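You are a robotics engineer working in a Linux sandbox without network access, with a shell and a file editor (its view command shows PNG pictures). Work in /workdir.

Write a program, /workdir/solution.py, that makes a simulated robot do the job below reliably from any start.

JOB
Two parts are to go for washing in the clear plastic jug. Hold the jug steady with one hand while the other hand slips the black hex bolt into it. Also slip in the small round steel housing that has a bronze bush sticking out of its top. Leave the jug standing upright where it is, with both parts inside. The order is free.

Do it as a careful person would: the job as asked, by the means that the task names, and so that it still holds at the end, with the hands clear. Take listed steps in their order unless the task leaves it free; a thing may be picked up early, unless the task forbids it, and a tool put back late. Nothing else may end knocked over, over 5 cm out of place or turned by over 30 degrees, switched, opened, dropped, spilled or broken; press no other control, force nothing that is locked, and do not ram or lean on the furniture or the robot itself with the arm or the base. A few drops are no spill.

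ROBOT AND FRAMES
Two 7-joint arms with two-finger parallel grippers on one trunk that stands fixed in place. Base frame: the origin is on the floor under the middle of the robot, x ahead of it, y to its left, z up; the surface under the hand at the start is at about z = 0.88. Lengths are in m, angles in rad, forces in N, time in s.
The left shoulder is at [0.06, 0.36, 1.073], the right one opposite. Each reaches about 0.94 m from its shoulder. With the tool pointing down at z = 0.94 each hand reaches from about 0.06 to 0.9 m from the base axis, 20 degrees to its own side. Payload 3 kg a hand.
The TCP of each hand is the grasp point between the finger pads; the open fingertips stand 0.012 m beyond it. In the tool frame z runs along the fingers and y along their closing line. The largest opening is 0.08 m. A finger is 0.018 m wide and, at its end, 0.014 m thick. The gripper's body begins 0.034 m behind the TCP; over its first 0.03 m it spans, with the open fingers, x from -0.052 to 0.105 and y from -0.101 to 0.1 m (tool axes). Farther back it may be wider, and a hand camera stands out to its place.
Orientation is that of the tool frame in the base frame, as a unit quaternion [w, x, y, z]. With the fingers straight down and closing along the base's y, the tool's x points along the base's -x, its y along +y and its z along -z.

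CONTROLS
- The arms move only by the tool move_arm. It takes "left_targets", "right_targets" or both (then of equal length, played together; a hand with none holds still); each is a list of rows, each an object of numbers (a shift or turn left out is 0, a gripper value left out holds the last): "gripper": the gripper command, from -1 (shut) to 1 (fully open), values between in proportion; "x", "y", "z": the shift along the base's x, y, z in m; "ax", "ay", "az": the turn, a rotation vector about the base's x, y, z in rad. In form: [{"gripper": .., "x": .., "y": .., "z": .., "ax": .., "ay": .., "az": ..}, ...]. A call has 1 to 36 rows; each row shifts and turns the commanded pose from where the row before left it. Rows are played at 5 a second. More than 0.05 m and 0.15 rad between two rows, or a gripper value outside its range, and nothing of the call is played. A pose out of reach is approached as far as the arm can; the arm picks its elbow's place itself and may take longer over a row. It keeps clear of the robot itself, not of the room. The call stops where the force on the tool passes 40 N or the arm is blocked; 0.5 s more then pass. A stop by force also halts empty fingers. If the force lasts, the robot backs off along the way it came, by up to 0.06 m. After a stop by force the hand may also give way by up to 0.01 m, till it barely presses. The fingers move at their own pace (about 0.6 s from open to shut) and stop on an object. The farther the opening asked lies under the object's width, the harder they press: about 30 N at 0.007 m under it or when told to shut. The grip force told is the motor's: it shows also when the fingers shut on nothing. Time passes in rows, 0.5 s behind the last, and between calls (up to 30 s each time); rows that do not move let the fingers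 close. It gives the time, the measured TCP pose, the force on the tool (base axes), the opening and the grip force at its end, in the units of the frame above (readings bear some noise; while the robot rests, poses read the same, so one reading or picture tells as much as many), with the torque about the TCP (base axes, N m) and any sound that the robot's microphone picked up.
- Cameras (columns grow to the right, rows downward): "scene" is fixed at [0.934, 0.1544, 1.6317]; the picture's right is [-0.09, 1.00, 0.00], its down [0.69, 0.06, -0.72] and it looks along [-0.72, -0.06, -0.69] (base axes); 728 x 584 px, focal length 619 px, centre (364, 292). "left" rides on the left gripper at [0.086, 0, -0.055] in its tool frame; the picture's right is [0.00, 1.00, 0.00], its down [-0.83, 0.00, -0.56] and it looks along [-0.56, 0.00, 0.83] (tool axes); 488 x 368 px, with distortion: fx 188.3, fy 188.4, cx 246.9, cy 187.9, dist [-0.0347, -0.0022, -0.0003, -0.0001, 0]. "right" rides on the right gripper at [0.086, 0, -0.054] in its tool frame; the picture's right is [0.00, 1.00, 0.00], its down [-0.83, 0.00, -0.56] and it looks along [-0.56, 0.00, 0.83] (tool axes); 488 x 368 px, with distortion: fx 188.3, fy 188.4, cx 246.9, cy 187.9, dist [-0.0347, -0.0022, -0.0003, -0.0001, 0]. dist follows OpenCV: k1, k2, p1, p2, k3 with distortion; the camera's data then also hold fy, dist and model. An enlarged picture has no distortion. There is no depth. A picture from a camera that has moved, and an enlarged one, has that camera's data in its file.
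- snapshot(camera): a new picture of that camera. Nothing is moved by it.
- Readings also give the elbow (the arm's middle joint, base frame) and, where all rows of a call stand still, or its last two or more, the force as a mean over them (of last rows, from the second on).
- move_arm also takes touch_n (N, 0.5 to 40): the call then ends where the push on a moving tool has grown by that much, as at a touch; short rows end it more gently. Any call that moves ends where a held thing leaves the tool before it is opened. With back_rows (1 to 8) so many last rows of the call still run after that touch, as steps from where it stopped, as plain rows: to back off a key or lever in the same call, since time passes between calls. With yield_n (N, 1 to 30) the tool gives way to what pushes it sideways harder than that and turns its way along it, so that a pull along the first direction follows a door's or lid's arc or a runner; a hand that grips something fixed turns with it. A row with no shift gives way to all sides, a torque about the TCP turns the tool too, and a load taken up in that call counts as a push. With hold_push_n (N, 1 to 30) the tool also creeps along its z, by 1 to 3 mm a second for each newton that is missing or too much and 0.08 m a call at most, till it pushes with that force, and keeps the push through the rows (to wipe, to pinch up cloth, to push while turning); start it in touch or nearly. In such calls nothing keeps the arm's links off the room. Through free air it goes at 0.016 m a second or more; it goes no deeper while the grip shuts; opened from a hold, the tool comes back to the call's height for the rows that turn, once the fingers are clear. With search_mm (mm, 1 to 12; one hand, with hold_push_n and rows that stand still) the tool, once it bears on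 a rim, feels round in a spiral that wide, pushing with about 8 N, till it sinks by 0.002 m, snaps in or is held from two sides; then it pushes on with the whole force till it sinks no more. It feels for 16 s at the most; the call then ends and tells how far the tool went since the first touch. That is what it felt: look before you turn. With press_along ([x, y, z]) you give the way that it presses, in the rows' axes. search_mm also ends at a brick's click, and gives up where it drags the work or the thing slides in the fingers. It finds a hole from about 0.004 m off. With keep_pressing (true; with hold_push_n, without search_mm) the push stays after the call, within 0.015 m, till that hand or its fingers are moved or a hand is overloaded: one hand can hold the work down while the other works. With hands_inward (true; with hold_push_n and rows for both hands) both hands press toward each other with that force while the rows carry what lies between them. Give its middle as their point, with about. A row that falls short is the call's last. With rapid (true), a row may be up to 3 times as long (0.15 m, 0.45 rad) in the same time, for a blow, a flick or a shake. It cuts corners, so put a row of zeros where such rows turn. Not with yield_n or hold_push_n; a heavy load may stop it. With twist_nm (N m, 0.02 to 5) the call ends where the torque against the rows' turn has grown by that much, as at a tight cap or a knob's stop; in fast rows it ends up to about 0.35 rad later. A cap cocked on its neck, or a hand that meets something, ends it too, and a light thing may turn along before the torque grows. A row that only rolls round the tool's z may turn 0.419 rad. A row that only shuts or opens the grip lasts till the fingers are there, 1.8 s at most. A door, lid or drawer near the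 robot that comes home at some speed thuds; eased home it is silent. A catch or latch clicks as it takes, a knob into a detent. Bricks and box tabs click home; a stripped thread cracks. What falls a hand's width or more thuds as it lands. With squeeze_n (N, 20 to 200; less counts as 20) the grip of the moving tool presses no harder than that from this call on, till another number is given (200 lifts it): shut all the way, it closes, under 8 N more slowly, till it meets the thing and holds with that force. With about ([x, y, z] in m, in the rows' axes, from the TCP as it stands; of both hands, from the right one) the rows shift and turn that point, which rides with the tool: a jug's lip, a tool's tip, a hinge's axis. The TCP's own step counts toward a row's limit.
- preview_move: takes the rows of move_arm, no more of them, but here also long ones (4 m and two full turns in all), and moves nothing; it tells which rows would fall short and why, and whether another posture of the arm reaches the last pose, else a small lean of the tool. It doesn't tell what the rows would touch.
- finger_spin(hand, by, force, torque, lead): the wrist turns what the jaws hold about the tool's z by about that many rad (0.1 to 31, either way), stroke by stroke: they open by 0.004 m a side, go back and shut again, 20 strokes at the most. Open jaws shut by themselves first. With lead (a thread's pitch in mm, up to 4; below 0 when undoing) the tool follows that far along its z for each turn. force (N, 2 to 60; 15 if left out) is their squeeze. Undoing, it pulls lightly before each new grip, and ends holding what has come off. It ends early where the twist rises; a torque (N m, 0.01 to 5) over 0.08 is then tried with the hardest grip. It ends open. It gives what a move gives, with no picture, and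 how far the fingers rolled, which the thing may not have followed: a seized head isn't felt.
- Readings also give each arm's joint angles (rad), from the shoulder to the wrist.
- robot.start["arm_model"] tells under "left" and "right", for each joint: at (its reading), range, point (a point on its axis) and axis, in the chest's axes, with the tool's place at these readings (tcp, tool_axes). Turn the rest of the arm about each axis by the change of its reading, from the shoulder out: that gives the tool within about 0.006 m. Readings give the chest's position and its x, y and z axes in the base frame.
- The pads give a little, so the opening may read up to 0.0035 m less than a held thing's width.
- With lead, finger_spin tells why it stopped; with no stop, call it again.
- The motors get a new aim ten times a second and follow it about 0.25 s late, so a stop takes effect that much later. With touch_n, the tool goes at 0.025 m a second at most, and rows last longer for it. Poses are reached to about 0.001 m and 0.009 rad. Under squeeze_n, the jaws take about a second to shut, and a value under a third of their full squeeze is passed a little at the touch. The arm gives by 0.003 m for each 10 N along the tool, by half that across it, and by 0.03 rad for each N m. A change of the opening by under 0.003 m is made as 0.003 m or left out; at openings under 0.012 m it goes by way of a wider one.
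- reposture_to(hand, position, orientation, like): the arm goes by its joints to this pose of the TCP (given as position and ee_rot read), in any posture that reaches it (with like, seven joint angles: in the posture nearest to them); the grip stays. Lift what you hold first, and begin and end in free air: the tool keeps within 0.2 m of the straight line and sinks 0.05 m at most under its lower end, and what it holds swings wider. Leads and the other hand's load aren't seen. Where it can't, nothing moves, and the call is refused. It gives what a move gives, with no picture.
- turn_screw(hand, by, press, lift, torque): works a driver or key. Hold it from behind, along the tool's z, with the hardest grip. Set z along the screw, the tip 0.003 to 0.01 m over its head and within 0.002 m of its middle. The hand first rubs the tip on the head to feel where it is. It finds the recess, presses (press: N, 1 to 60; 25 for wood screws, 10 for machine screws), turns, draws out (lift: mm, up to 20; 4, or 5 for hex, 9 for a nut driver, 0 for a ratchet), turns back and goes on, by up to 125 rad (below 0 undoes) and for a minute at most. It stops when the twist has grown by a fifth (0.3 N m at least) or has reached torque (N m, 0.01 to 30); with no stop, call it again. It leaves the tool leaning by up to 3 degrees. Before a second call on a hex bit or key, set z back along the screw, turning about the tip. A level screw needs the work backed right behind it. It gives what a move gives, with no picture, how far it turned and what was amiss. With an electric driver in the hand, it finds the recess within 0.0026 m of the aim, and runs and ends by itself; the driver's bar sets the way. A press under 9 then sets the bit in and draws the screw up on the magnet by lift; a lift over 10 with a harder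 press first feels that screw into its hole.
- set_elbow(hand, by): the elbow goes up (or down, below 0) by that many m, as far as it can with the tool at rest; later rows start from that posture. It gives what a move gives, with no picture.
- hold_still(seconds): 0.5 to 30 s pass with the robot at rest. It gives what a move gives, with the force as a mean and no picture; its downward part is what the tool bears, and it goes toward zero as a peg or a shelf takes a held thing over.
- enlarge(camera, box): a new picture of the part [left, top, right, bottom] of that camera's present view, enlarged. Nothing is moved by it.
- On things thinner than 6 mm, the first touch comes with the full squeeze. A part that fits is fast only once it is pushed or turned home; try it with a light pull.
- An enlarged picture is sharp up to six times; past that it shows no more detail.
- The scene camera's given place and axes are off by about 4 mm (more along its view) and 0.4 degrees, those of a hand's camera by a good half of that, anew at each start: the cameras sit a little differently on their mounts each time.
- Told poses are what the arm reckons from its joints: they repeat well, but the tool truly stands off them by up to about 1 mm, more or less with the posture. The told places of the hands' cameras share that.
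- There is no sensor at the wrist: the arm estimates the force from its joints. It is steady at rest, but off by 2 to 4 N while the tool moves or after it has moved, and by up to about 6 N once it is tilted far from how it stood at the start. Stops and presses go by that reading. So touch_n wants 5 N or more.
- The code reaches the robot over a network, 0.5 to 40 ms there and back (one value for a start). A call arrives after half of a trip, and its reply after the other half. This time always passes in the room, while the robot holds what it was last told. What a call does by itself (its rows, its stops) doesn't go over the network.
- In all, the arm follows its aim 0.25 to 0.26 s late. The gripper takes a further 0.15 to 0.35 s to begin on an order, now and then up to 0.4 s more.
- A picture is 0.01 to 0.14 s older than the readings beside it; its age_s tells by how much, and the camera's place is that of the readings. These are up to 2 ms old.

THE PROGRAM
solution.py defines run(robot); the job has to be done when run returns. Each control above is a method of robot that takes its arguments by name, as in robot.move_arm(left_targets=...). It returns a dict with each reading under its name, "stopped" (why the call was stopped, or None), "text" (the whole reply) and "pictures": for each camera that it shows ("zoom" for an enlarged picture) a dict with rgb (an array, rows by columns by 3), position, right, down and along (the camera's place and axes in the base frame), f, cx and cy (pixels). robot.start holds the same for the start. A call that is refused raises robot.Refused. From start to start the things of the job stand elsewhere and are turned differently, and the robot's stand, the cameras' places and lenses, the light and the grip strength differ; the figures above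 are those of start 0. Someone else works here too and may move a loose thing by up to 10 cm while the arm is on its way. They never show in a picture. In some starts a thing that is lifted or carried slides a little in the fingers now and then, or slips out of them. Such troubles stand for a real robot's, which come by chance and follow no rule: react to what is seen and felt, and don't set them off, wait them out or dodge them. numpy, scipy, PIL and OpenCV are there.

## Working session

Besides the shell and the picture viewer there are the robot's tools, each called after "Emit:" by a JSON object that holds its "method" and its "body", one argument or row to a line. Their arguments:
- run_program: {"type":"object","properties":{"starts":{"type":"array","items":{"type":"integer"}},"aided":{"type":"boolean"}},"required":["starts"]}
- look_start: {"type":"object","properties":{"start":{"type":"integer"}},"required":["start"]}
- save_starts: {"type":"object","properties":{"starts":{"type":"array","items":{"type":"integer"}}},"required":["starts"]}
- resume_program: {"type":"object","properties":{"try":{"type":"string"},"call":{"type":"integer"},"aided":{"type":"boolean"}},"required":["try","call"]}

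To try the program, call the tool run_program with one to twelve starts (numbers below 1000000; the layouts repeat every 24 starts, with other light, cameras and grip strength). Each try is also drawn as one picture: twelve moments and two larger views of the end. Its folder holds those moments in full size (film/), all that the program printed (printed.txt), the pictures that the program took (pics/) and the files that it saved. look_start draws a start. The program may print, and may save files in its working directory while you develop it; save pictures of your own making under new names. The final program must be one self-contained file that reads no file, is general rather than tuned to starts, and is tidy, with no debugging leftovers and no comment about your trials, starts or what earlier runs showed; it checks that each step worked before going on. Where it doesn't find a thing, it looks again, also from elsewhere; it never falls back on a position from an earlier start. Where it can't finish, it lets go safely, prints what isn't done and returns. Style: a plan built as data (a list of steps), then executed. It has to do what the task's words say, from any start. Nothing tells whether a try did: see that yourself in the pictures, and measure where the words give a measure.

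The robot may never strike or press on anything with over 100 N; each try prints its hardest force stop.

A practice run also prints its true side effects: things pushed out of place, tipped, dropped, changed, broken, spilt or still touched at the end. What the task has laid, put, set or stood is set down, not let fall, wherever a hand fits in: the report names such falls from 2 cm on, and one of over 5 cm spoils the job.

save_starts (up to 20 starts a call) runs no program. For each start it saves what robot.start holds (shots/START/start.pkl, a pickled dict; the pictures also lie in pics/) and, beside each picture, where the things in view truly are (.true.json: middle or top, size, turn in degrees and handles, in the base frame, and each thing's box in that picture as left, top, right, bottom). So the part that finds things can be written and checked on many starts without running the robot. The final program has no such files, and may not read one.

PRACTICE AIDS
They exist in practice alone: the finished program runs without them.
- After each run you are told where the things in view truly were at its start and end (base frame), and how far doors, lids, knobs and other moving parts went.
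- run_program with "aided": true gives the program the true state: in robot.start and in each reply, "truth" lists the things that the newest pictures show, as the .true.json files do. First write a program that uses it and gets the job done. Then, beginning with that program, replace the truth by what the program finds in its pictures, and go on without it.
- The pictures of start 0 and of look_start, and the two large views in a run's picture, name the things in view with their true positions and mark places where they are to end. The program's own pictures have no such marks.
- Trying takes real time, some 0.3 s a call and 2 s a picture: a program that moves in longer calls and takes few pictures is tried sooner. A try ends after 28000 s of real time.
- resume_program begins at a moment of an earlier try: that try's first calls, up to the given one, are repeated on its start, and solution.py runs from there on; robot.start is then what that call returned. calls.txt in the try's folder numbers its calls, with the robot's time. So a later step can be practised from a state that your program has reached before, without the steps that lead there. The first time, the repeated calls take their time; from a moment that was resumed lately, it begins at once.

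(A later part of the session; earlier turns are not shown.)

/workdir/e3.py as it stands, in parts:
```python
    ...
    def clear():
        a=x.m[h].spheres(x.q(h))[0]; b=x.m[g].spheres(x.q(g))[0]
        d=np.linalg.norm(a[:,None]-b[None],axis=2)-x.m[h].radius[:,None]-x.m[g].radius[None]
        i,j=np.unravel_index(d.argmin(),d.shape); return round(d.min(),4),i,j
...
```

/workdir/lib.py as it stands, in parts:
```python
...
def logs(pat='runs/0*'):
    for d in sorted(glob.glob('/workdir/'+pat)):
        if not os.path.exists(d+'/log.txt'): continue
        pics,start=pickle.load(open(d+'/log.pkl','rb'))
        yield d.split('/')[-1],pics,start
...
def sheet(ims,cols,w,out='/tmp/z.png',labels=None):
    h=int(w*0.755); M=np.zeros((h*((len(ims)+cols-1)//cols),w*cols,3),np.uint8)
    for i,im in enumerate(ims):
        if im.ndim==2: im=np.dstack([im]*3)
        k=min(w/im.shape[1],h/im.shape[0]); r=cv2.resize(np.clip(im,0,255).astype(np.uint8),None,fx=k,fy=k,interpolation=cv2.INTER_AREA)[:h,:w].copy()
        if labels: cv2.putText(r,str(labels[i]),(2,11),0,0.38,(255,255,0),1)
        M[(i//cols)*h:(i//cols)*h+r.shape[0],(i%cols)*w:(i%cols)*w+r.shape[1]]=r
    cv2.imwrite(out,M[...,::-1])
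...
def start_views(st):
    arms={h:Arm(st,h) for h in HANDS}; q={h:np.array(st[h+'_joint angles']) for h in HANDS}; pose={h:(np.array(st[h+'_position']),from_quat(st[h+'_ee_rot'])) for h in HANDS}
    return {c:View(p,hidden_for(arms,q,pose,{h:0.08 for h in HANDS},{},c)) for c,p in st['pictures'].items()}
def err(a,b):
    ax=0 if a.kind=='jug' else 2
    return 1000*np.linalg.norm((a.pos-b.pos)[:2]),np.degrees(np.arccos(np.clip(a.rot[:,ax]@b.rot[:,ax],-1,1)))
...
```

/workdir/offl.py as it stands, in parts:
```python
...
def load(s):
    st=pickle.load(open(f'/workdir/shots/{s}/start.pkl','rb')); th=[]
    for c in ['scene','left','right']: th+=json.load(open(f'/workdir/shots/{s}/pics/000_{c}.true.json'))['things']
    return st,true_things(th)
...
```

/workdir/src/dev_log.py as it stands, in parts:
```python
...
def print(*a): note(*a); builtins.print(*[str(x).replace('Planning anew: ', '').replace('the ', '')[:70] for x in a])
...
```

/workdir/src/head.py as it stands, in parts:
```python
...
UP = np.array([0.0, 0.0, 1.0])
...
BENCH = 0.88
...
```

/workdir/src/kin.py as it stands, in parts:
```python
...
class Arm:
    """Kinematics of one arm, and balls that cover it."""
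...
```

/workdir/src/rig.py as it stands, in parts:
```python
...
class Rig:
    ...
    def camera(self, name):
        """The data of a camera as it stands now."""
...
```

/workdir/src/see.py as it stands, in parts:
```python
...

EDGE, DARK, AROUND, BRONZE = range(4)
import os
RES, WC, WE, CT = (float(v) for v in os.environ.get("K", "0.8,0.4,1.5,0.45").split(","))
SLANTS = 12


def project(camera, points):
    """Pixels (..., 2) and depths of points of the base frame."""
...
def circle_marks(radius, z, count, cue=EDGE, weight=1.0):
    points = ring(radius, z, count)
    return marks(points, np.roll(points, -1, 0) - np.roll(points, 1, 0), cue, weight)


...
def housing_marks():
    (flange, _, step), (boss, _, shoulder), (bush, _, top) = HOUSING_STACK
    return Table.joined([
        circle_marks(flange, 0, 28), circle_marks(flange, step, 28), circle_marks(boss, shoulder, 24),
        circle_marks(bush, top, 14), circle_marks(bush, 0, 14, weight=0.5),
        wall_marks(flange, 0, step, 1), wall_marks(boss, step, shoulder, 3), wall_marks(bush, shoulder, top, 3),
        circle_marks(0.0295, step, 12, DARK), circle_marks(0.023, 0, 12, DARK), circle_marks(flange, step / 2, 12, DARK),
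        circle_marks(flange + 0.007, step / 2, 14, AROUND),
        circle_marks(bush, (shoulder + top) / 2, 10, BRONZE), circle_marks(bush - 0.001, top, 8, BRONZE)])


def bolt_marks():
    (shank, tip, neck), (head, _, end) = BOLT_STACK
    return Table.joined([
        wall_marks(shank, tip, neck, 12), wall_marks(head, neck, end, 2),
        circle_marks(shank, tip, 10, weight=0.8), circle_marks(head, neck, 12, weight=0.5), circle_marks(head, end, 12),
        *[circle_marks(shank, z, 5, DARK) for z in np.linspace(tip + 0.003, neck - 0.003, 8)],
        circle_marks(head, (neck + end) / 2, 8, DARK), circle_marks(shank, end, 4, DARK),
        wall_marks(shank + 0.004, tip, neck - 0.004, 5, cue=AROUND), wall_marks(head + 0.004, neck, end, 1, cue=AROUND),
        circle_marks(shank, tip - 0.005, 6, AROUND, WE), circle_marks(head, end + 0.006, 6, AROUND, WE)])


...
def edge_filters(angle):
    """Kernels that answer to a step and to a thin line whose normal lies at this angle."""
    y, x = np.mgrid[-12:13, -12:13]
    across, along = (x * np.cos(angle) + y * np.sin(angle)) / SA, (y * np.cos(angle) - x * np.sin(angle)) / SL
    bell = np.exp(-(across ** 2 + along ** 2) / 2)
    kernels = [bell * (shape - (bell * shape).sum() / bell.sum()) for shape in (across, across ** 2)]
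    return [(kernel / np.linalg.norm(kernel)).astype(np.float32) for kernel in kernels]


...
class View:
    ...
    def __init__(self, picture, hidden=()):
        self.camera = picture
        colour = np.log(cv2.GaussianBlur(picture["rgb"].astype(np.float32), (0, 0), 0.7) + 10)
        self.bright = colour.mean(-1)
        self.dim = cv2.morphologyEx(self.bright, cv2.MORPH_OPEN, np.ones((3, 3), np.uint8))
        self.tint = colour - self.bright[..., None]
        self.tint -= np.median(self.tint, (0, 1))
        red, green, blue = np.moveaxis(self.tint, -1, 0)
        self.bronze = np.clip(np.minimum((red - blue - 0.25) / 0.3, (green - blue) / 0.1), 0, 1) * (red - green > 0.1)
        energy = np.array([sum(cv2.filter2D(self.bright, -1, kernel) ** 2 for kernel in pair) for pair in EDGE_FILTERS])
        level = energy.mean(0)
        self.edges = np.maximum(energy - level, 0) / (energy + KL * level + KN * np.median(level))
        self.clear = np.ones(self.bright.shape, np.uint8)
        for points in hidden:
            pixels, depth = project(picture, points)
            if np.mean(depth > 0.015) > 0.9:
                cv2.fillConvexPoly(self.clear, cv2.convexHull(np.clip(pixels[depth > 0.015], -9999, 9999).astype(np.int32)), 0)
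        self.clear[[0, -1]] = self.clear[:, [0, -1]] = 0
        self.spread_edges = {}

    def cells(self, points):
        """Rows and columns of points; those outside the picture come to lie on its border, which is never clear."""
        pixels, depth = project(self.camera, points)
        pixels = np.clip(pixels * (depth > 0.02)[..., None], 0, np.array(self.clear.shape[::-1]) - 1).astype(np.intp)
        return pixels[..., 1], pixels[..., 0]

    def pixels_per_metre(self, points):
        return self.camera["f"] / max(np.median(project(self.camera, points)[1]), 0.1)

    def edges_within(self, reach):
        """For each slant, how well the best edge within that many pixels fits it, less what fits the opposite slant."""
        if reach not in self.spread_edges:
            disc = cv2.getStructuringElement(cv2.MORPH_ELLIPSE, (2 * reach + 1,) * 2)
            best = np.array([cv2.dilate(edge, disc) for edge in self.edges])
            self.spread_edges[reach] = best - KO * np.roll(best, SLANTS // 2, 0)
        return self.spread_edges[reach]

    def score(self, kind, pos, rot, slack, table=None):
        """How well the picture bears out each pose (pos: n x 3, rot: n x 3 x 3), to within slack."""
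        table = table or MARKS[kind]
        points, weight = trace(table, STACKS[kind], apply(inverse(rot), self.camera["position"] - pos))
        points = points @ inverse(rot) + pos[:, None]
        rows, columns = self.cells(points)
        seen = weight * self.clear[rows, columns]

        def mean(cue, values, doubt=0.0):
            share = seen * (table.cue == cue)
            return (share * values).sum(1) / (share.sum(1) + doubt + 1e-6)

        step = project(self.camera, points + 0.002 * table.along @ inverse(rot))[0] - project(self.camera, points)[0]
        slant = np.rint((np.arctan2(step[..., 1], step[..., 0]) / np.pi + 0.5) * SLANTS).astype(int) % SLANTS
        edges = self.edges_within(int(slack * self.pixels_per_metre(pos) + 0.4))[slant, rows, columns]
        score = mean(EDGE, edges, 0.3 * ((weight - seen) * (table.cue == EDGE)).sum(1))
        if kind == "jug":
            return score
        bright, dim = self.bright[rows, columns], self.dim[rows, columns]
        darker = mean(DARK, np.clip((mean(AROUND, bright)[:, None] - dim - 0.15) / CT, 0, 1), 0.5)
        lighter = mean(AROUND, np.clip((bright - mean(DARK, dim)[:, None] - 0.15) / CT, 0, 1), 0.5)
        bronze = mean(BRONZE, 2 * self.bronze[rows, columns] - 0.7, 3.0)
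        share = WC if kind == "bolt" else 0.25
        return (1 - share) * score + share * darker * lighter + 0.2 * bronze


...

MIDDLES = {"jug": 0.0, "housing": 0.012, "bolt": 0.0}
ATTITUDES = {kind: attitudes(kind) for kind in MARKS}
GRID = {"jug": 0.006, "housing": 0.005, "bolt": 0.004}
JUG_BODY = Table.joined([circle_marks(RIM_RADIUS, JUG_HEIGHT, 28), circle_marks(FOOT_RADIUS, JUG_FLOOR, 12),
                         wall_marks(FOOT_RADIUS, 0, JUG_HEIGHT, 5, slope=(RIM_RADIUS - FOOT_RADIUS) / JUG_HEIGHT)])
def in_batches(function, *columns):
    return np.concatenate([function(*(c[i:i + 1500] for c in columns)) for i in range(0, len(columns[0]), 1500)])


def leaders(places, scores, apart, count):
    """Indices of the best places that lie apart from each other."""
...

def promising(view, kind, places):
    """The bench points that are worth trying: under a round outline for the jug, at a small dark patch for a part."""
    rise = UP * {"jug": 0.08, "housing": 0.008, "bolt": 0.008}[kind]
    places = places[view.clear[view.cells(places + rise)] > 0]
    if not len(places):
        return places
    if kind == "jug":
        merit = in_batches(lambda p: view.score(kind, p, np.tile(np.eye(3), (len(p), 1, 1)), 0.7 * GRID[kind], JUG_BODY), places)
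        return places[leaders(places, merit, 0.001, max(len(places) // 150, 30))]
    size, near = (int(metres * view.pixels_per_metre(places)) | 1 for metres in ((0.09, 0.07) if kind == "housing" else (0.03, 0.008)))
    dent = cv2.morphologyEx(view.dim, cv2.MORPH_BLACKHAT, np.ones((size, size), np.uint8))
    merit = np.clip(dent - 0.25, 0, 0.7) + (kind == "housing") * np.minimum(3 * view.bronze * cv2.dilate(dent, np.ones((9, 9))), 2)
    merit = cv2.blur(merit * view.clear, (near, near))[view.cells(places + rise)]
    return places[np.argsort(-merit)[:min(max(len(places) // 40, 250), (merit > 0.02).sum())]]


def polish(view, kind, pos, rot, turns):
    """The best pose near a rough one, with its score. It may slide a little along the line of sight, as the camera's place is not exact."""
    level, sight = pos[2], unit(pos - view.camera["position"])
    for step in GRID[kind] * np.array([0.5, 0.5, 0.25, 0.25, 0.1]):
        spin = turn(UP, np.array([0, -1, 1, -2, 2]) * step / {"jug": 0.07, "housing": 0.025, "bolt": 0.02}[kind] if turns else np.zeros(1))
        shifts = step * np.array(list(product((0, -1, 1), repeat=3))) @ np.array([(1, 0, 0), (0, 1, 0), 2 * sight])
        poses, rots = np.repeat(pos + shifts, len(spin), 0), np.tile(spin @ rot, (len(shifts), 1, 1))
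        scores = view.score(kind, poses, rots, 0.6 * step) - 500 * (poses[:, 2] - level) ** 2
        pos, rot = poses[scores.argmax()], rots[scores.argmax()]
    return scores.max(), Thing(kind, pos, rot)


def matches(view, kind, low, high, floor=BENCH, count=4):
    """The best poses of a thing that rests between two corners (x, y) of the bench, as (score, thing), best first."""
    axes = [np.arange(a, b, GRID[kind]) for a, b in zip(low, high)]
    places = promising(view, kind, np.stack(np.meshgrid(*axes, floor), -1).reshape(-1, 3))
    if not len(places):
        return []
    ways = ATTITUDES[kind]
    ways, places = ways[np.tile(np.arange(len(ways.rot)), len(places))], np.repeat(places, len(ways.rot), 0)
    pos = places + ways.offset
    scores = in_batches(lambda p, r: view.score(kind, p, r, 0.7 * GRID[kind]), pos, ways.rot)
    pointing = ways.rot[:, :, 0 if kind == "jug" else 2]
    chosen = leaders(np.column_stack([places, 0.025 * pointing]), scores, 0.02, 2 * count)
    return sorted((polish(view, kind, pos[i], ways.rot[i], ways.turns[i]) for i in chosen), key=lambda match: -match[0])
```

```bash
cd /workdir && export OMP_NUM_THREADS=1 OPENBLAS_NUM_THREADS=1 && cat > /tmp/a.py <<'E'
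exec(open('/workdir/lib.py').read())
from offl import load
ims=[];lab=[]
g=np.stack(np.meshgrid(np.arange(0.25,0.95,0.002),np.arange(-0.55,0.55,0.002),BENCH,indexing='ij'),-1)[:,:,0]
for s in map(int,sys.argv[1:]):
    st,T=load(s); V=start_views(st)
    for c,v in V.items():
        r,k=v.cells(g); im=v.camera['rgb'][r,k]*(0.3+0.7*v.clear[r,k][...,None])*1.3
        ims.append(im); lab.append(f'{s} {c}')
M=np.vstack([np.hstack(ims[i:i+3]) for i in range(0,len(ims),3)]); cv2.imwrite('/tmp/z.png',cv2.resize(np.clip(M,0,255).astype(np.uint8),None,fx=0.85,fy=0.85,interpolation=cv2.INTER_AREA)[...,::-1])
E
PYTHONPATH=. python3 /tmp/a.py 13 19 4 8
```

```text
Traceback (most recent call last):
  File "/tmp/a.py", line 1, in <module>
    exec(open('/workdir/lib.py').read())
    ~~~~^^^^^^^^^^^^^^^^^^^^^^^^^^^^^^^^
  File "<string>", line 2, in <module>
  File "<string>", line 10, in <module>
ModuleNotFoundError: No module named 'cv2'
```

View /tmp/z.png

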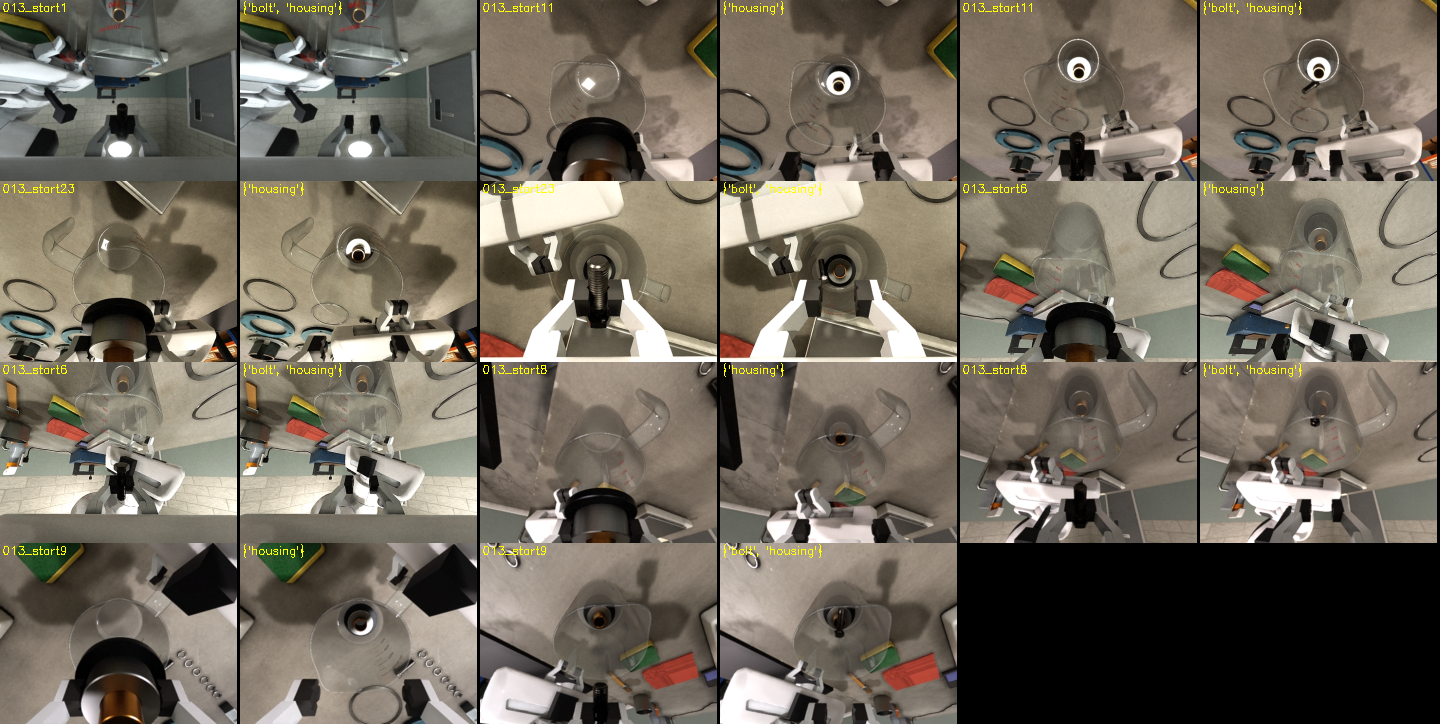

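```bash
cd /workdir && export OMP_NUM_THREADS=1 OPENBLAS_NUM_THREADS=1 && sed -i '1s/^/import sys; sys.path.insert(0,"\/workdir")\n/' lib.py && python3 /tmp/a.py 13 19 4 8
```

```text
(no output)
```

View /tmp/z.png

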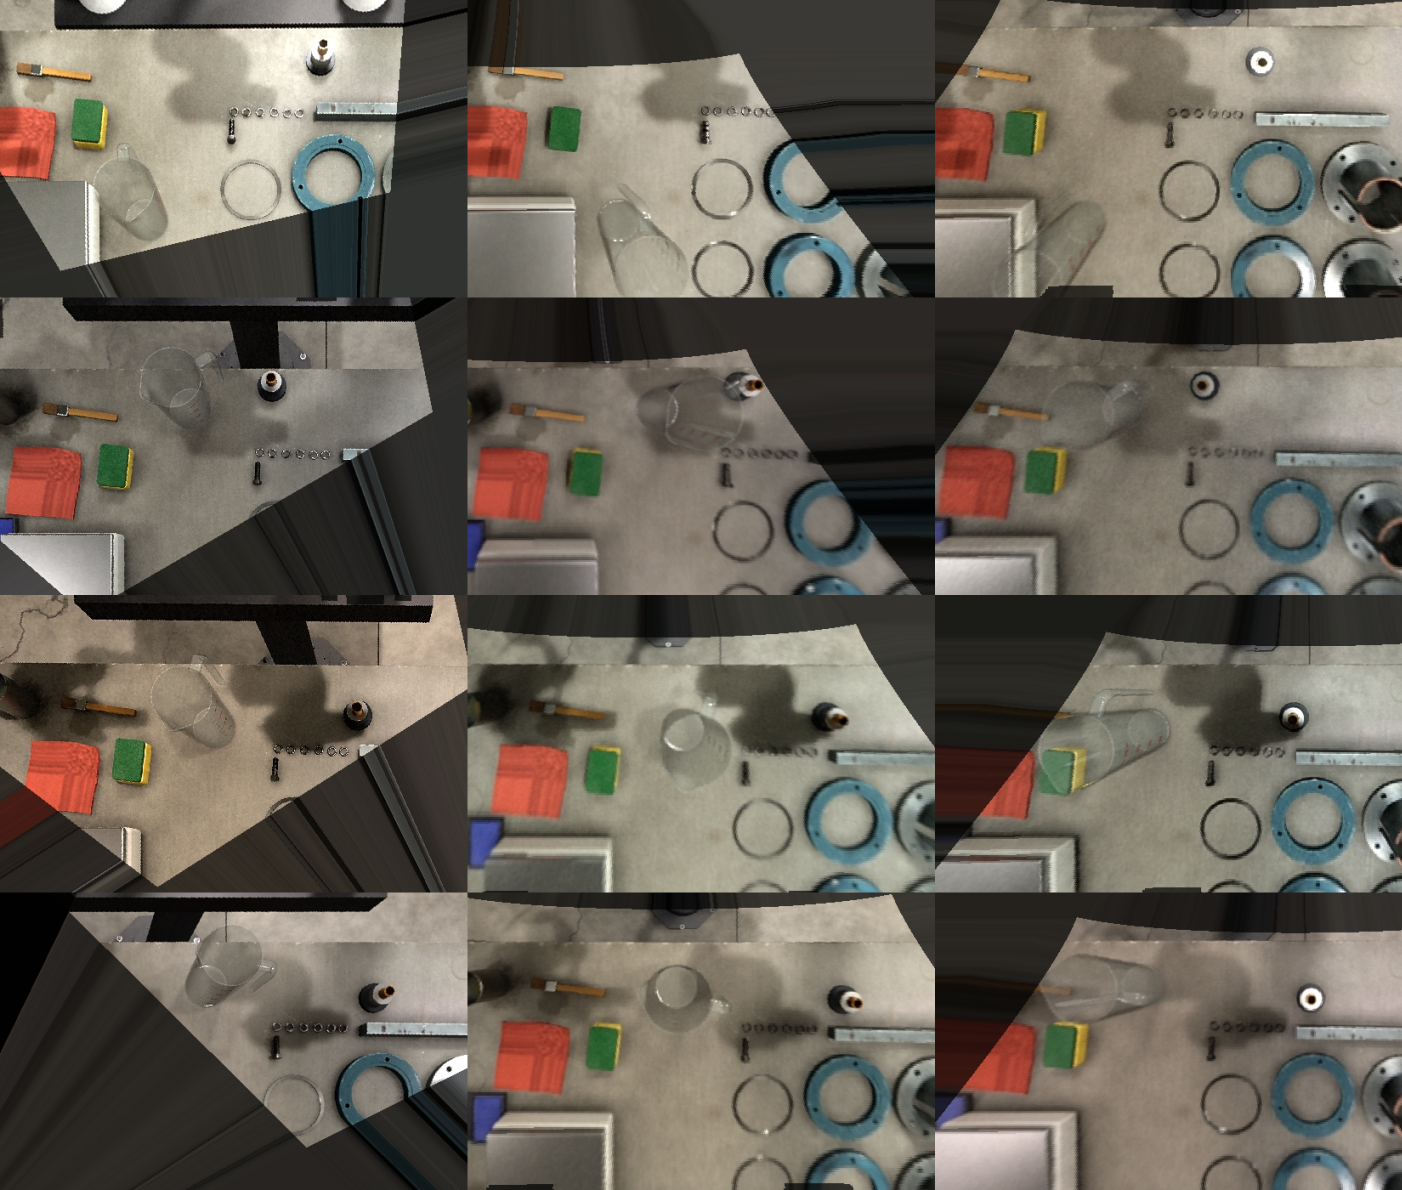

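```bash
cd /workdir && export OMP_NUM_THREADS=1 OPENBLAS_NUM_THREADS=1 && cat > /tmp/a.py <<'E'
exec(open('/workdir/lib.py').read())
from offl import load
LOW,HIGH=np.array([0.3,-0.55]),np.array([0.95,0.55])
kind=sys.argv[1]
for s in map(int,sys.argv[2:]):
    st,T=load(s); V=start_views(st); t=T[kind]; o=f'{s:2d}'
    for c,v in V.items():
        axes=[np.arange(a,b,GRID[kind]) for a,b in zip(LOW,HIGH)]
        P=promising(v,kind,np.stack(np.meshgrid(*axes,BENCH),-1).reshape(-1,3))
        d=np.linalg.norm((P-t.pos)[:,:2],axis=1); m=matches(v,kind,t.pos[:2]-0.017,t.pos[:2]+0.017)
        vis=v.clear[v.cells(t.pos+UP*0.01)]
        if m: 
            near=np.flatnonzero(np.linalg.norm((P-m[0][1].pos)[:,:2],axis=1)<0.005)
            o+=f" | {c[0]} vis{vis} {m[0][0]:.2f} {err(m[0][1],t)[0]:2.0f}mm rank {near.min() if len(near) else -1:4d}/{len(P)}"
        else: o+=f" | {c[0]} vis{vis} none"+' '*18
    print(o,flush=True)
E
python3 /tmp/a.py housing $(seq 0 23)
```

```text
 0 | s vis1 0.78 10mm rank   -1/336 | r vis1 0.55  5mm rank  478/685 | l vis1 0.55  1mm rank   -1/606
 1 | s vis1 0.39  8mm rank   -1/536 | r vis1 0.52  2mm rank   -1/494 | l vis0 none                  
 2 | s vis1 0.79  8mm rank   -1/376 | r vis1 0.35  9mm rank   -1/618 | l vis1 0.70  3mm rank  347/665
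 3 | s vis1 0.74  2mm rank   -1/424 | r vis1 0.62  0mm rank  169/648 | l vis1 0.53  5mm rank   -1/586
 4 | s vis1 0.75  4mm rank   53/480 | r vis1 0.50  5mm rank   22/635 | l vis1 0.62  5mm rank   61/523
 5 | s vis1 0.78  6mm rank  219/423 | r vis1 0.66  3mm rank  216/494 | l vis1 0.64  4mm rank   42/521
 6 | s vis1 0.75  7mm rank  292/522 | r vis1 0.54  4mm rank  159/614 | l vis1 0.64  4mm rank   -1/662
 7 | s vis1 0.43 15mm rank   -1/532 | r vis1 0.49  3mm rank  347/613 | l vis1 0.71  4mm rank    0/530
 8 | s vis1 0.71  8mm rank  203/327 | r vis1 0.53  4mm rank   27/701 | l vis1 0.43  3mm rank   -1/588
 9 | s vis1 0.71  2mm rank   -1/518 | r vis1 0.62  4mm rank  451/584 | l vis1 0.40  4mm rank   -1/544
10 | s vis1 0.66  8mm rank  346/569 | r vis1 0.59  7mm rank   12/436 | l vis1 0.64  6mm rank   20/659
11 | s vis1 0.48  7mm rank   -1/568 | r vis1 0.57  3mm rank  197/662 | l vis1 0.79  7mm rank   52/551
12 | s vis1 0.76  5mm rank   -1/385 | r vis1 0.51  8mm rank  452/495 | l vis1 0.54  4mm rank  183/565
13 | s vis1 0.42 10mm rank   -1/460 | r vis0 none                   | l vis1 0.39  2mm rank   -1/689
14 | s vis1 0.62  8mm rank   -1/374 | r vis1 0.61  1mm rank  311/620 | l vis0 none                  
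15 | s vis1 0.56  6mm rank   -1/639 | r vis1 0.61  2mm rank  338/649 | l vis1 0.66  1mm rank   -1/644
16 | s vis1 0.78  5mm rank   95/478 | r vis1 0.67  8mm rank  104/655 | l vis1 0.69  4mm rank   18/662
17 | s vis1 0.77 12mm rank   -1/454 | r vis1 0.56  4mm rank  117/522 | l vis1 0.62  7mm rank  396/670
18 | s vis1 0.58  2mm rank   -1/589 | r vis1 0.59  2mm rank  495/617 | l vis1 0.76  7mm rank  128/610
19 | s vis1 0.70  3mm rank   -1/488 | r vis1 0.44  2mm rank   -1/467 | l vis1 0.68  6mm rank   -1/625
20 | s vis1 0.68  6mm rank  370/425 | r vis1 0.49  1mm rank   -1/540 | l vis1 0.33  3mm rank   -1/561
21 | s vis1 0.83  7mm rank  217/392 | r vis1 0.65  2mm rank   -1/610 | l vis0 none                  
22 | s vis1 0.43 14mm rank   -1/419 | r vis1 0.64  2mm rank   97/461 | l vis1 0.79  1mm rank    4/573
23 | s vis1 0.44  4mm rank   -1/621 | r vis1 0.63  4mm rank   -1/522 | l vis1 0.73  4mm rank  373/581
```

```bash
cd /workdir && export OMP_NUM_THREADS=1 OPENBLAS_NUM_THREADS=1 && cat > /tmp/b.py <<'E'
exec(open('/workdir/lib.py').read())
from offl import load
ims=[];lab=[]
for s,c in [(1,'scene'),(7,'scene'),(11,'scene'),(13,'scene'),(22,'scene'),(23,'scene'),(13,'left'),(2,'right'),(8,'left'),(9,'left'),(19,'right'),(20,'left')]:
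    st,T=load(s); p=st['pictures'][c]; px,d=project(p,T['housing'].pos+UP*0.02); r=int(0.07*p['f']/d)
    im=cv2.getRectSubPix(p['rgb'],(int(2.65*r),2*r),tuple(px)); ims.append(cv2.resize(im,None,fx=8,fy=8,interpolation=cv2.INTER_NEAREST)); lab.append(f'{s} {c}')
sheet(ims,6,220,labels=lab)
E
python3 /tmp/b.py
```

```text
(no output)
```

View /tmp/z.png

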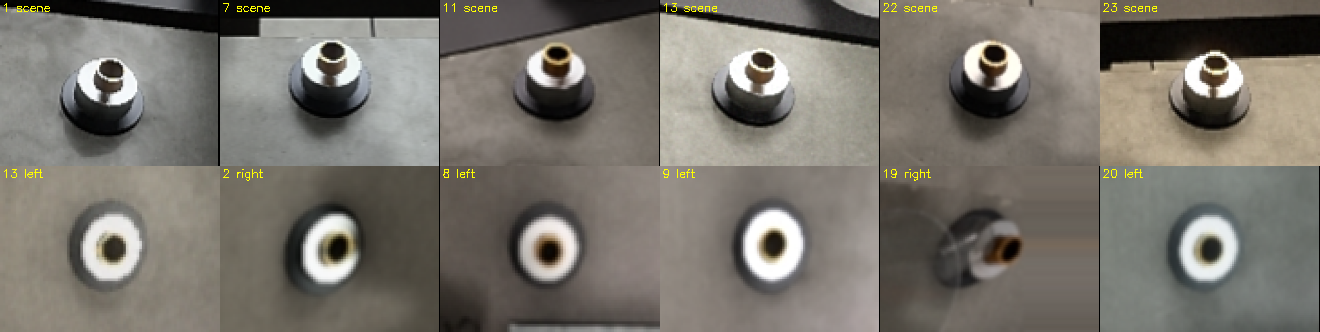

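```bash
cd /workdir && export OMP_NUM_THREADS=1 OPENBLAS_NUM_THREADS=1 && cp src/see.py /tmp/see_old.py && python3 - <<'E'
import re
s=open('src/see.py').read()
s=s.replace('''EDGE, DARK, AROUND, BRONZE = range(4)
import os
RES, WC, WE, CT = (float(v) for v in os.environ.get("K", "0.8,0.4,1.5,0.45").split(","))
SLANTS = 12
''','''EDGE, DARK, AROUND, BRONZE, BORE = range(5)
SLANTS = 12
''')
s=s.replace('''import os
KL, KN, KO, SA, SL = 0, 1.5, 0.5, 1.0, 4
RES, WC, WE, CT = (float(v) for v in os.environ.get("K", "0.8,0.4,1.5,0.45").split(","))


''','')
s=s.replace("(x * np.cos(angle) + y * np.sin(angle)) / SA, (y * np.cos(angle) - x * np.sin(angle)) / SL","x * np.cos(angle) + y * np.sin(angle), (y * np.cos(angle) - x * np.sin(angle)) / 4")
s=s.replace("(energy + KL * level + KN * np.median(level))","(energy + 1.5 * np.median(level))").replace("best - KO *","best - 0.5 *").replace("AROUND, WE)","AROUND, 1.5)").replace("/ CT,","/ 0.45,").replace("share = WC if","share = 0.4 if")
s=s.replace("circle_marks(bush - 0.001, top, 8, BRONZE)])","circle_marks(bush - 0.001, top, 8, BRONZE),\n        circle_marks(0.003, top, 4, BORE), circle_marks(0.003, 0, 4, BORE)])")
s=s.replace('''        bronze = mean(BRONZE, 2 * self.bronze[rows, columns] - 0.7, 3.0)
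        share = 0.4 if kind == "bolt" else 0.25
        return (1 - share) * score + share * darker * lighter + 0.2 * bronze
''','''        bronze = mean(BRONZE, self.bronze[rows, columns], 3.0)
        bore = mean(BORE, np.clip((mean(AROUND, bright)[:, None] - dim - 0.15) / 0.45, 0, 1), 0.5)
        self.F = np.column_stack([score, darker * lighter, bronze, bore])
        if kind == "bolt":
            return 0.6 * score + 0.4 * darker * lighter
        return 0.75 * score + 0.15 * darker * lighter + 0.25 * bronze + 0.05 * bore
''')
a=s.index('def promising'); b=s.index('def polish')
s=s[:a]+'''def promising(view, kind, grid):
    """The points of a bench grid that are worth trying: under a round outline for the jug, at a patch that stands out for a part."""
    places, cells = grid.reshape(-1, 3), view.cells(grid + UP * CENTRES[kind])
    clear = view.clear[cells].ravel() > 0
    if kind == "jug" and clear.any():
        places = places[clear]
        merit = in_batches(lambda p: view.score(kind, p, np.tile(np.eye(3), (len(p), 1, 1)), 0.7 * GRID[kind], JUG_BODY), places)
        return places[np.argsort(-merit)[:max(len(places) // 150, 30)]]
    if clear.sum() < 400:
        return places[clear]
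    size = int((0.12 if kind == "housing" else 0.04) * view.pixels_per_metre(places[clear])) | 1
    dent = cv2.medianBlur((40 * view.bright).astype(np.uint8), size) / 40 - view.dim
    odd = np.minimum(np.abs(dent), 0.6) + 3 * view.bronze * (cv2.dilate(dent, np.ones((5, 5))) > 0.3) if kind == "housing" else np.clip(dent - 0.15, 0, 0.7)
    odd = cv2.blur(odd * view.clear, (3, 3))[cells]
    spread = 4 if kind == "housing" else 1.5
    merit = np.where(clear, (cv2.GaussianBlur(odd, (0, 0), spread) - cv2.GaussianBlur(odd, (0, 0), 2.5 * spread)).ravel(), -np.inf)
    peaks = places[leaders(places, merit, 0.035, 6 + clear.sum() // 1500)]
    near = np.linalg.norm(places[:, None] - peaks, axis=-1).min(1) < (0.018 if kind == "housing" else 0.016)
    return places[clear & near]


'''+s[b:]
s=s.replace("np.stack(np.meshgrid(*axes, floor), -1).reshape(-1, 3))","np.stack(np.meshgrid(*axes, floor), -1)[:, :, 0])")
s=s.replace('MIDDLES = {','CENTRES = {"jug": 0.08, "housing": 0.018, "bolt": 0.008}\nMIDDLES = {')
open('src/see.py','w').write(s)
l=open('lib.py').read().replace('/RES)','/0.8)'); open('lib.py','w').write(l)
a=open('/tmp/a.py').read().replace("-1).reshape(-1,3))","-1)[:,:,0])"); open('/tmp/a.py','w').write(a)
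E
(python3 /tmp/a.py housing $(seq 0 23) > /tmp/h.txt &  python3 /tmp/a.py bolt $(seq 0 23) > /tmp/b.txt; wait); cat /tmp/h.txt | sed 's/rank *[0-9][0-9]*\//ok\//g; s/vis1 //g'; cat /tmp/b.txt | sed 's/rank *[0-9][0-9]*\//ok\//g; s/vis1 //g'
```

```text
 0 | s 0.74 10mm ok/477 | r 0.58  5mm ok/799 | l 0.62  1mm ok/699
 1 | s 0.49  8mm rank   -1/678 | r 0.43  2mm rank   -1/579 | l vis0 none                  
 2 | s 0.75 10mm ok/592 | r 0.46  4mm ok/746 | l 0.68  3mm ok/792
 3 | s 0.72  2mm ok/606 | r 0.62  2mm ok/797 | l 0.60  5mm ok/716
 4 | s 0.74  4mm ok/531 | r 0.52  5mm ok/799 | l 0.67  5mm ok/674
 5 | s 0.76  6mm ok/494 | r 0.65  2mm ok/600 | l 0.63  3mm ok/649
 6 | s 0.74  7mm ok/673 | r 0.56  7mm ok/769 | l 0.69  4mm ok/803
 7 | s 0.51 10mm rank   -1/620 | r 0.53  3mm ok/784 | l 0.70  3mm ok/595
 8 | s 0.68  8mm ok/420 | r 0.54  4mm ok/842 | l 0.53  3mm ok/699
 9 | s 0.70  2mm ok/703 | r 0.60  4mm ok/684 | l 0.48  5mm ok/657
10 | s 0.67  7mm ok/713 | r 0.58  4mm ok/599 | l 0.65  5mm ok/813
11 | s 0.53  7mm ok/657 | r 0.58  3mm ok/806 | l 0.76  8mm ok/662
12 | s 0.74  5mm ok/569 | r 0.56  8mm ok/621 | l 0.55  4mm ok/692
13 | s 0.50 10mm ok/591 | r vis0 none                   | l 0.47  4mm ok/812
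14 | s 0.66  8mm ok/496 | r 0.61  1mm ok/814 | l vis0 none                  
15 | s 0.58  6mm ok/761 | r 0.60  2mm ok/806 | l 0.70  2mm ok/734
16 | s 0.74  5mm ok/651 | r 0.66  7mm ok/836 | l 0.68  2mm ok/806
17 | s 0.74 10mm ok/546 | r 0.56  4mm ok/673 | l 0.61  4mm ok/851
18 | s 0.62  2mm ok/582 | r 0.60  2mm ok/799 | l 0.72  7mm ok/755
19 | s 0.72  4mm ok/613 | r 0.50  2mm ok/634 | l 0.71  5mm ok/746
20 | s 0.66  6mm ok/565 | r 0.41  3mm rank   -1/672 | l 0.47  3mm ok/695
21 | s 0.79  7mm ok/397 | r 0.63  6mm ok/758 | l vis0 none                  
22 | s 0.51 10mm ok/539 | r 0.63  2mm ok/651 | l 0.75  1mm ok/723
23 | s 0.52  4mm ok/790 | r 0.63  5mm ok/673 | l 0.71  3mm ok/692
 0 | s 0.63  9mm rank   -1/676 | r 0.52  6mm ok/1506 | l 0.58  4mm ok/1365
 1 | s 0.55  8mm ok/1244 | r 0.54  4mm ok/1111 | l 0.56  4mm rank   -1/1139
 2 | s 0.61  9mm rank   -1/883 | r 0.47  1mm ok/1350 | l 0.56  3mm ok/1404
 3 | s 0.61  3mm ok/995 | r 0.57  4mm ok/1456 | l 0.52  5mm ok/1326
 4 | s 0.68  3mm rank   -1/1068 | r 0.58  4mm ok/1382 | l 0.64  2mm ok/1187
 5 | s 0.56  6mm ok/985 | r 0.52  9mm ok/1106 | l 0.60  3mm rank   -1/1158
 6 | s 0.70  8mm rank   -1/1139 | r 0.59  3mm ok/1338 | l 0.64  6mm ok/1437
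 7 | s 0.62 10mm ok/1203 | r 0.63  3mm ok/1342 | l 0.63  0mm ok/1236
 8 | s 0.61 14mm ok/851 | r 0.52  4mm ok/1501 | l 0.55  2mm ok/1309
 9 | s 0.67  5mm ok/1151 | r 0.59  3mm ok/1326 | l 0.61  4mm ok/1203
10 | s 0.63  5mm ok/1198 | r 0.62  6mm ok/1035 | l 0.58  1mm ok/1442
11 | s 0.48 25mm ok/1229 | r 0.55  4mm ok/1442 | l 0.67  6mm rank   -1/1210
12 | s 0.66  3mm ok/937 | r 0.57 12mm ok/1151 | l 0.56  1mm rank   -1/1267
13 | s 0.51  7mm ok/1117 | r 0.57  7mm rank   -1/1084 | l 0.56  2mm ok/1454
14 | s 0.66  8mm ok/905 | r 0.51  1mm ok/1357 | l 0.45  6mm ok/1027
15 | s 0.56  4mm ok/1378 | r 0.59  2mm ok/1445 | l 0.56  6mm rank   -1/1360
16 | s 0.68  4mm ok/1085 | r 0.58  5mm rank   -1/1460 | l 0.56  3mm rank   -1/1466
17 | s 0.65 11mm ok/1035 | r 0.64  3mm ok/1156 | l 0.60  2mm ok/1466
18 | s 0.63  1mm ok/1287 | r 0.59 11mm ok/1376 | l 0.65  7mm ok/1364
19 | s 0.69  4mm ok/1081 | r 0.55  5mm rank   -1/1087 | l 0.54  2mm ok/1383
20 | s 0.63  7mm ok/989 | r 0.58  1mm ok/1243 | l 0.53  3mm ok/1259
21 | s 0.66  7mm rank   -1/952 | r 0.62  7mm rank   -1/1372 | l 0.52  2mm ok/1023
22 | s 0.59 11mm ok/977 | r 0.53  6mm ok/1101 | l 0.57  6mm ok/1264
23 | s 0.55  6mm ok/1364 | r 0.60  7mm ok/1209 | l 0.64  3mm rank   -1/1307
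```

```bash
cd /workdir && export OMP_NUM_THREADS=1 OPENBLAS_NUM_THREADS=1 && python3 - <<'E'
s=open('src/see.py').read()
s=s.replace('''    near = np.linalg.norm(places[:, None] - peaks, axis=-1).min(1) < (0.018 if kind == "housing" else 0.016)
    return places[clear & near]
''','''    places = places[merit > 0]
    return places[np.linalg.norm(places[:, None] - peaks, axis=-1).min(1) < 0.024]
''')
open('src/see.py','w').write(s)
E
cat > tstart.py <<'E'
exec(open('/workdir/lib.py').read())
from offl import load
LOW,HIGH=np.array([0.3,-0.55]),np.array([0.95,0.55])
for s in map(int,sys.argv[1:]):
    st,T=load(s); V=start_views(st); o=f'{s:2d}'; t0=time.time()
    for kind in ('housing','bolt'):
        o+=' |'; H=[]
        for c,v in V.items():
            m=matches(v,kind,LOW,HIGH,count=4); d=[np.linalg.norm((u.pos-T[kind].pos)[:2]) for _,u in m]; H.append(m)
            g=max([sc for (sc,_),x in zip(m,d) if x<0.022],default=0); b=max([sc for (sc,_),x in zip(m,d) if x>0.035],default=0)
            o+=f" {100*g:2.0f}/{100*b:2.0f}{' ' if g>b else '*'}"
        P=np.array([u.pos for m in H for _,u in m])
        sup=sum(np.max([(sc-0.3)*(np.linalg.norm(P-u.pos,axis=1)<0.025) for sc,u in m]+[np.zeros(len(P))],0) for m in H)
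        L=leaders(P,sup,0.035,6); r=[k for k,i in enumerate(L) if np.linalg.norm((P[i]-T[kind].pos)[:2])<0.025]
        o+=f" r{r[0] if r else '-'} {sup[L[0]]:.2f} {sup[L[1]]:.2f}"
    print(o,f'{time.time()-t0:.0f}s',flush=True)
E
(python3 tstart.py $(seq 0 19) > /tmp/h.txt &  python3 tstart.py $(seq 20 39) > /tmp/b.txt; wait); cat /tmp/h.txt /tmp/b.txt
```

```text
 0 | 75/43  58/42  62/41  r0 1.04 0.38 | 49/52* 52/44  58/55  r0 0.69 0.29 13s
 1 | 49/43  42/44*  0/50* r2 0.23 0.20 | 55/60* 53/51  56/46  r0 0.75 0.32 13s
 2 | 75/45  46/42  69/53  r0 1.00 0.31 | 61/46  46/54* 55/52  r0 0.73 0.38 13s
 3 | 71/35  63/36  60/52  r0 1.04 0.26 | 61/56  56/53  53/50  r0 0.79 0.30 14s
 4 | 73/35  53/45  67/47  r0 1.02 0.24 | 68/47  58/56  64/48  r0 1.00 0.33 14s
 5 | 75/38  66/38  63/53  r0 1.15 0.48 | 55/51  52/51  60/51  r0 0.77 0.35 12s
 6 | 73/36  57/44  69/48  r0 1.09 0.35 | 70/51  59/48  65/51  r0 1.03 0.21 16s
 7 | 51/41  53/47  71/53  r0 0.85 0.33 | 62/49  63/50  63/54  r0 0.97 0.56 14s
 8 | 69/39  55/41  52/37  r0 0.85 0.19 | 61/48  52/47  55/46  r0 0.78 0.29 13s
 9 | 70/43  60/43  48/53* r0 0.88 0.36 | 67/61  59/54  61/46  r0 0.97 0.34 13s
10 | 66/47  58/33  65/48  r0 0.99 0.35 | 63/50  61/54  58/49  r0 0.91 0.33 14s
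11 | 53/50  58/40  77/47  r0 0.98 0.24 |  0/56* 54/47  67/54  r0 0.61 0.45 14s
12 | 75/40  56/41  55/46  r0 0.96 0.29 | 66/49  57/53  56/50  r0 0.89 0.32 12s
13 | 49/43   0/40* 47/49* r0 0.36 0.34 | 53/56* 58/57  56/47  r0 0.77 0.27 12s
14 | 65/31  62/38   0/46* r0 0.67 0.28 | 66/47  51/56* 45/45* r0 0.72 0.41 12s
15 | 59/54  59/40  70/40  r0 0.98 0.24 | 55/52  59/56  56/50  r0 0.81 0.29 15s
16 | 73/44  67/37  68/37  r0 1.18 0.33 | 68/51  58/52  54/52  r0 0.89 0.38 15s
17 | 74/42  56/41  61/35  r0 1.01 0.42 | 65/52  63/54  60/51  r0 0.97 0.24 13s
18 | 62/44  60/42  72/45  r0 1.03 0.26 | 63/49  59/52  65/58  r0 0.96 0.40 15s
19 | 72/36  49/43  71/47  r0 1.02 0.27 | 69/45  56/49  54/50  r0 0.89 0.35 13s
20 | 66/43   0/46* 47/50* r0 0.53 0.31 | 63/51  57/52  52/49  r0 0.82 0.29 13s
21 | 79/33  63/44   0/45* r0 0.81 0.23 | 66/51  62/54  52/43  r0 0.90 0.38 12s
22 | 51/42  62/38  74/51  r0 0.98 0.30 | 59/47  53/51  57/51  r0 0.79 0.33 12s
23 | 52/44  63/47  72/49  r0 0.97 0.33 |  0/57* 60/56  64/52  r0 0.64 0.38 14s
24 | 75/39   0/47* 75/43  r0 0.91 0.17 | 60/61* 53/51  57/49  r0 0.80 0.31 12s
25 | 52/36  53/40  68/54  r0 0.83 0.24 |  0/57* 50/45  49/53* r1 0.44 0.38 15s
26 | 73/40  57/43  64/50  r0 1.05 0.26 | 58/52  46/50* 55/50  r0 0.69 0.41 14s
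27 | 77/43  55/46  71/47  r0 1.12 0.22 | 62/53  55/52  59/49  r0 0.86 0.33 14s
28 | 69/36  55/41  63/37  r0 0.97 0.30 | 62/47  58/48  51/41  r0 0.80 0.18 13s
29 | 80/44  62/43  60/50  r0 1.12 0.57 | 68/50  63/50  53/54* r0 0.93 0.60 14s
30 | 58/37  53/39  66/47  r0 0.86 0.25 | 67/50  55/52  57/41  r0 0.89 0.42 13s
31 | 66/41  63/41  74/51  r0 1.13 0.21 | 60/56  59/53  58/50  r0 0.87 0.45 13s
32 | 64/43  54/42  71/36  r0 0.99 0.33 | 66/64  59/53  63/48  r0 0.98 0.67 12s
33 | 76/42   0/42* 45/46* r0 0.61 0.33 | 64/57  50/51* 61/46  r0 0.85 0.27 13s
34 | 52/43  63/38  72/46  r0 0.96 0.47 | 60/51  62/53  59/48  r0 0.91 0.23 14s
35 | 47/47   0/45* 33/47* r1 0.19 0.17 | 53/52  56/59* 57/49  r0 0.76 0.38 12s
36 | 64/44  55/34  56/47  r0 0.84 0.46 | 60/46  57/54  58/54  r0 0.85 0.40 14s
37 | 55/42   0/46* 60/48  r0 0.56 0.24 | 59/57  52/47  57/44  r0 0.79 0.42 13s
38 | 52/53* 61/42  70/46  r0 0.93 0.37 | 62/54  51/47  61/52  r0 0.84 0.24 13s
39 | 59/42   0/39* 64/46  r0 0.63 0.26 | 49/52* 49/51* 47/44  r0 0.56 0.30 13s
```

```bash
cd /workdir && export OMP_NUM_THREADS=1 OPENBLAS_NUM_THREADS=1 && grep -n -m3 -B12 "refused" runs/013_start10/log.txt | cut -c1-330 | head -40; python3 - <<'E'
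exec(open('/workdir/lib.py').read())
np.set_printoptions(precision=2,suppress=True,linewidth=150)
for n,pics,st in logs('runs/013_start10'):
    e=pics[-8]; print(e['tag'],e['q'],e['pose']['left'][0]); a=Arm(st,'left'); print(a.low,a.high)
E
```

```text
23-     ['find'] 0.0s cpu
24-[35s c26] find housing
25-[42s c32] plan
26-     ['make_room', 'stand_by', 'pick', 'stand_by', 'hold', 'slip_in', 'make_room', 'stand_by', 'pick', 'stand_by', 'hold', 'slip_in'] 1.7s cpu
27-[42s c32] stand_by right
28-[48s c35] stand_by left pos[ 0.465 -0.008  0.902] z[ 0.  0. -1.] w0.049 c0.1
29-[52s c38] pick right housing pos[ 0.465 -0.008  0.902] z[ 0.  0. -1.] w0.049 c0.1
30-[60s c44] take right housing pos[ 0.465 -0.008  0.902] z[ 0.  0. -1.] w0.049 c0.1
31-[60s c44] enter right pos[ 0.465 -0.008  0.902] z[ 0.  0. -1.] w0.049 c0.1
32-     width 0.0478 39.4
33-[66s c47] stand_by right pos[ 0.673 -0.214  0.992] z[ 0.81  0.3  -0.5 ] w0.022 c0.4
34-[70s c49] hold left pos[ 0.673 -0.214  0.992] z[ 0.81  0.3  -0.5 ] w0.022 c0.4
35:Planning anew: reposture_to was refused: it found no way there; nothing moved.
36-[74s c52] plan
37-     ['stand_by', 'hold', 'slip_in', 'make_room', 'stand_by', 'pick', 'stand_by', 'hold', 'slip_in'] 0.9s cpu
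38-[74s c52] stand_by right pos[ 0.673 -0.214  0.992] z[ 0.81  0.3  -0.5 ] w0.022 c0.4
39-[75s c53] hold left pos[ 0.673 -0.214  0.992] z[ 0.81  0.3  -0.5 ] w0.022 c0.4
40:Planning anew: reposture_to was refused: it found no way there; nothing moved.
41-[77s c56] plan
42-     ['stand_by', 'hold', 'slip_in', 'make_room', 'stand_by', 'pick', 'stand_by', 'hold', 'slip_in'] 1.0s cpu
43-[77s c56] stand_by right pos[ 0.673 -0.214  0.992] z[ 0.81  0.3  -0.5 ] w0.022 c0.4
44-[80s c57] hold left pos[ 0.673 -0.214  0.992] z[ 0.81  0.3  -0.5 ] w0.022 c0.4
45:Planning anew: reposture_to was refused: it found no way there; nothing moved.
close jug {'left': array([ 0.44,  0.61,  0.19,  1.12,  0.  ,  1.19, -0.46]), 'right': array([-0.16,  0.18,  0.01,  2.02,  0.01,  0.94, -1.47])} [ 0.7  -0.07  1.13]
[-2.86 -1.73 -2.86  0.1  -2.86 -0.58 -3.65] [2.86 1.73 2.86 3.04 2.86 3.12 2.08]
```

```bash
cd /workdir && export OMP_NUM_THREADS=1 OPENBLAS_NUM_THREADS=1 && cat > /tmp/c.py <<'E'
exec(open('/workdir/lib.py').read())
from offl import load
CELL=0.005
G=np.stack(np.meshgrid(np.arange(0.3,0.95,CELL),np.arange(-0.55,0.55,CELL),BENCH,indexing='ij'),-1)[:,:,0]
def busy(v):
    sight=G-v.camera['position']; d=np.linalg.norm(sight,axis=-1); cells=v.cells(G)
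    ok=(cv2.erode(v.clear,np.ones((7,7),np.uint8))[cells]>0)&(d/v.camera['f']<0.0042)&(-sight[...,2]>0.45*d)
    fine=np.abs(v.bright-cv2.GaussianBlur(v.bright,(0,0),1.5))
    fine=cv2.GaussianBlur(fine,(0,0),1.0)[cells]
    tint=cv2.GaussianBlur(v.tint,(0,0),1.5)[cells]; tint=np.linalg.norm(tint-np.median(tint[ok],0),axis=-1)
    b=np.maximum(fine/(0.018+1.5*np.median(fine[ok])),tint/0.2)
    return np.where(ok,cv2.dilate(b,np.ones((3,3))),np.inf)
ims=[];lab=[]
for s in map(int,sys.argv[1:]):
    st,T=load(s); V=start_views(st); B=np.min([busy(v) for v in V.values()],0)
    im=np.zeros(G.shape)
    for c in ('right','left','scene'):
        v=V[c]; r,k=v.cells(G); im=np.where(v.clear[r,k][...,None]>0,v.camera['rgb'][r,k],im)
    im=im*0.9; im[B>1]=im[B>1]*0.5+(120,0,120)
    ims.append(cv2.resize(im,None,fx=1.55,fy=1.55))
M=np.vstack([np.hstack(ims[i:i+4]) for i in range(0,len(ims),4)]); cv2.imwrite('/tmp/z.png',np.clip(M,0,255).astype(np.uint8)[...,::-1])
E
python3 /tmp/c.py $(seq 0 23)
```

```text
(no output)
```

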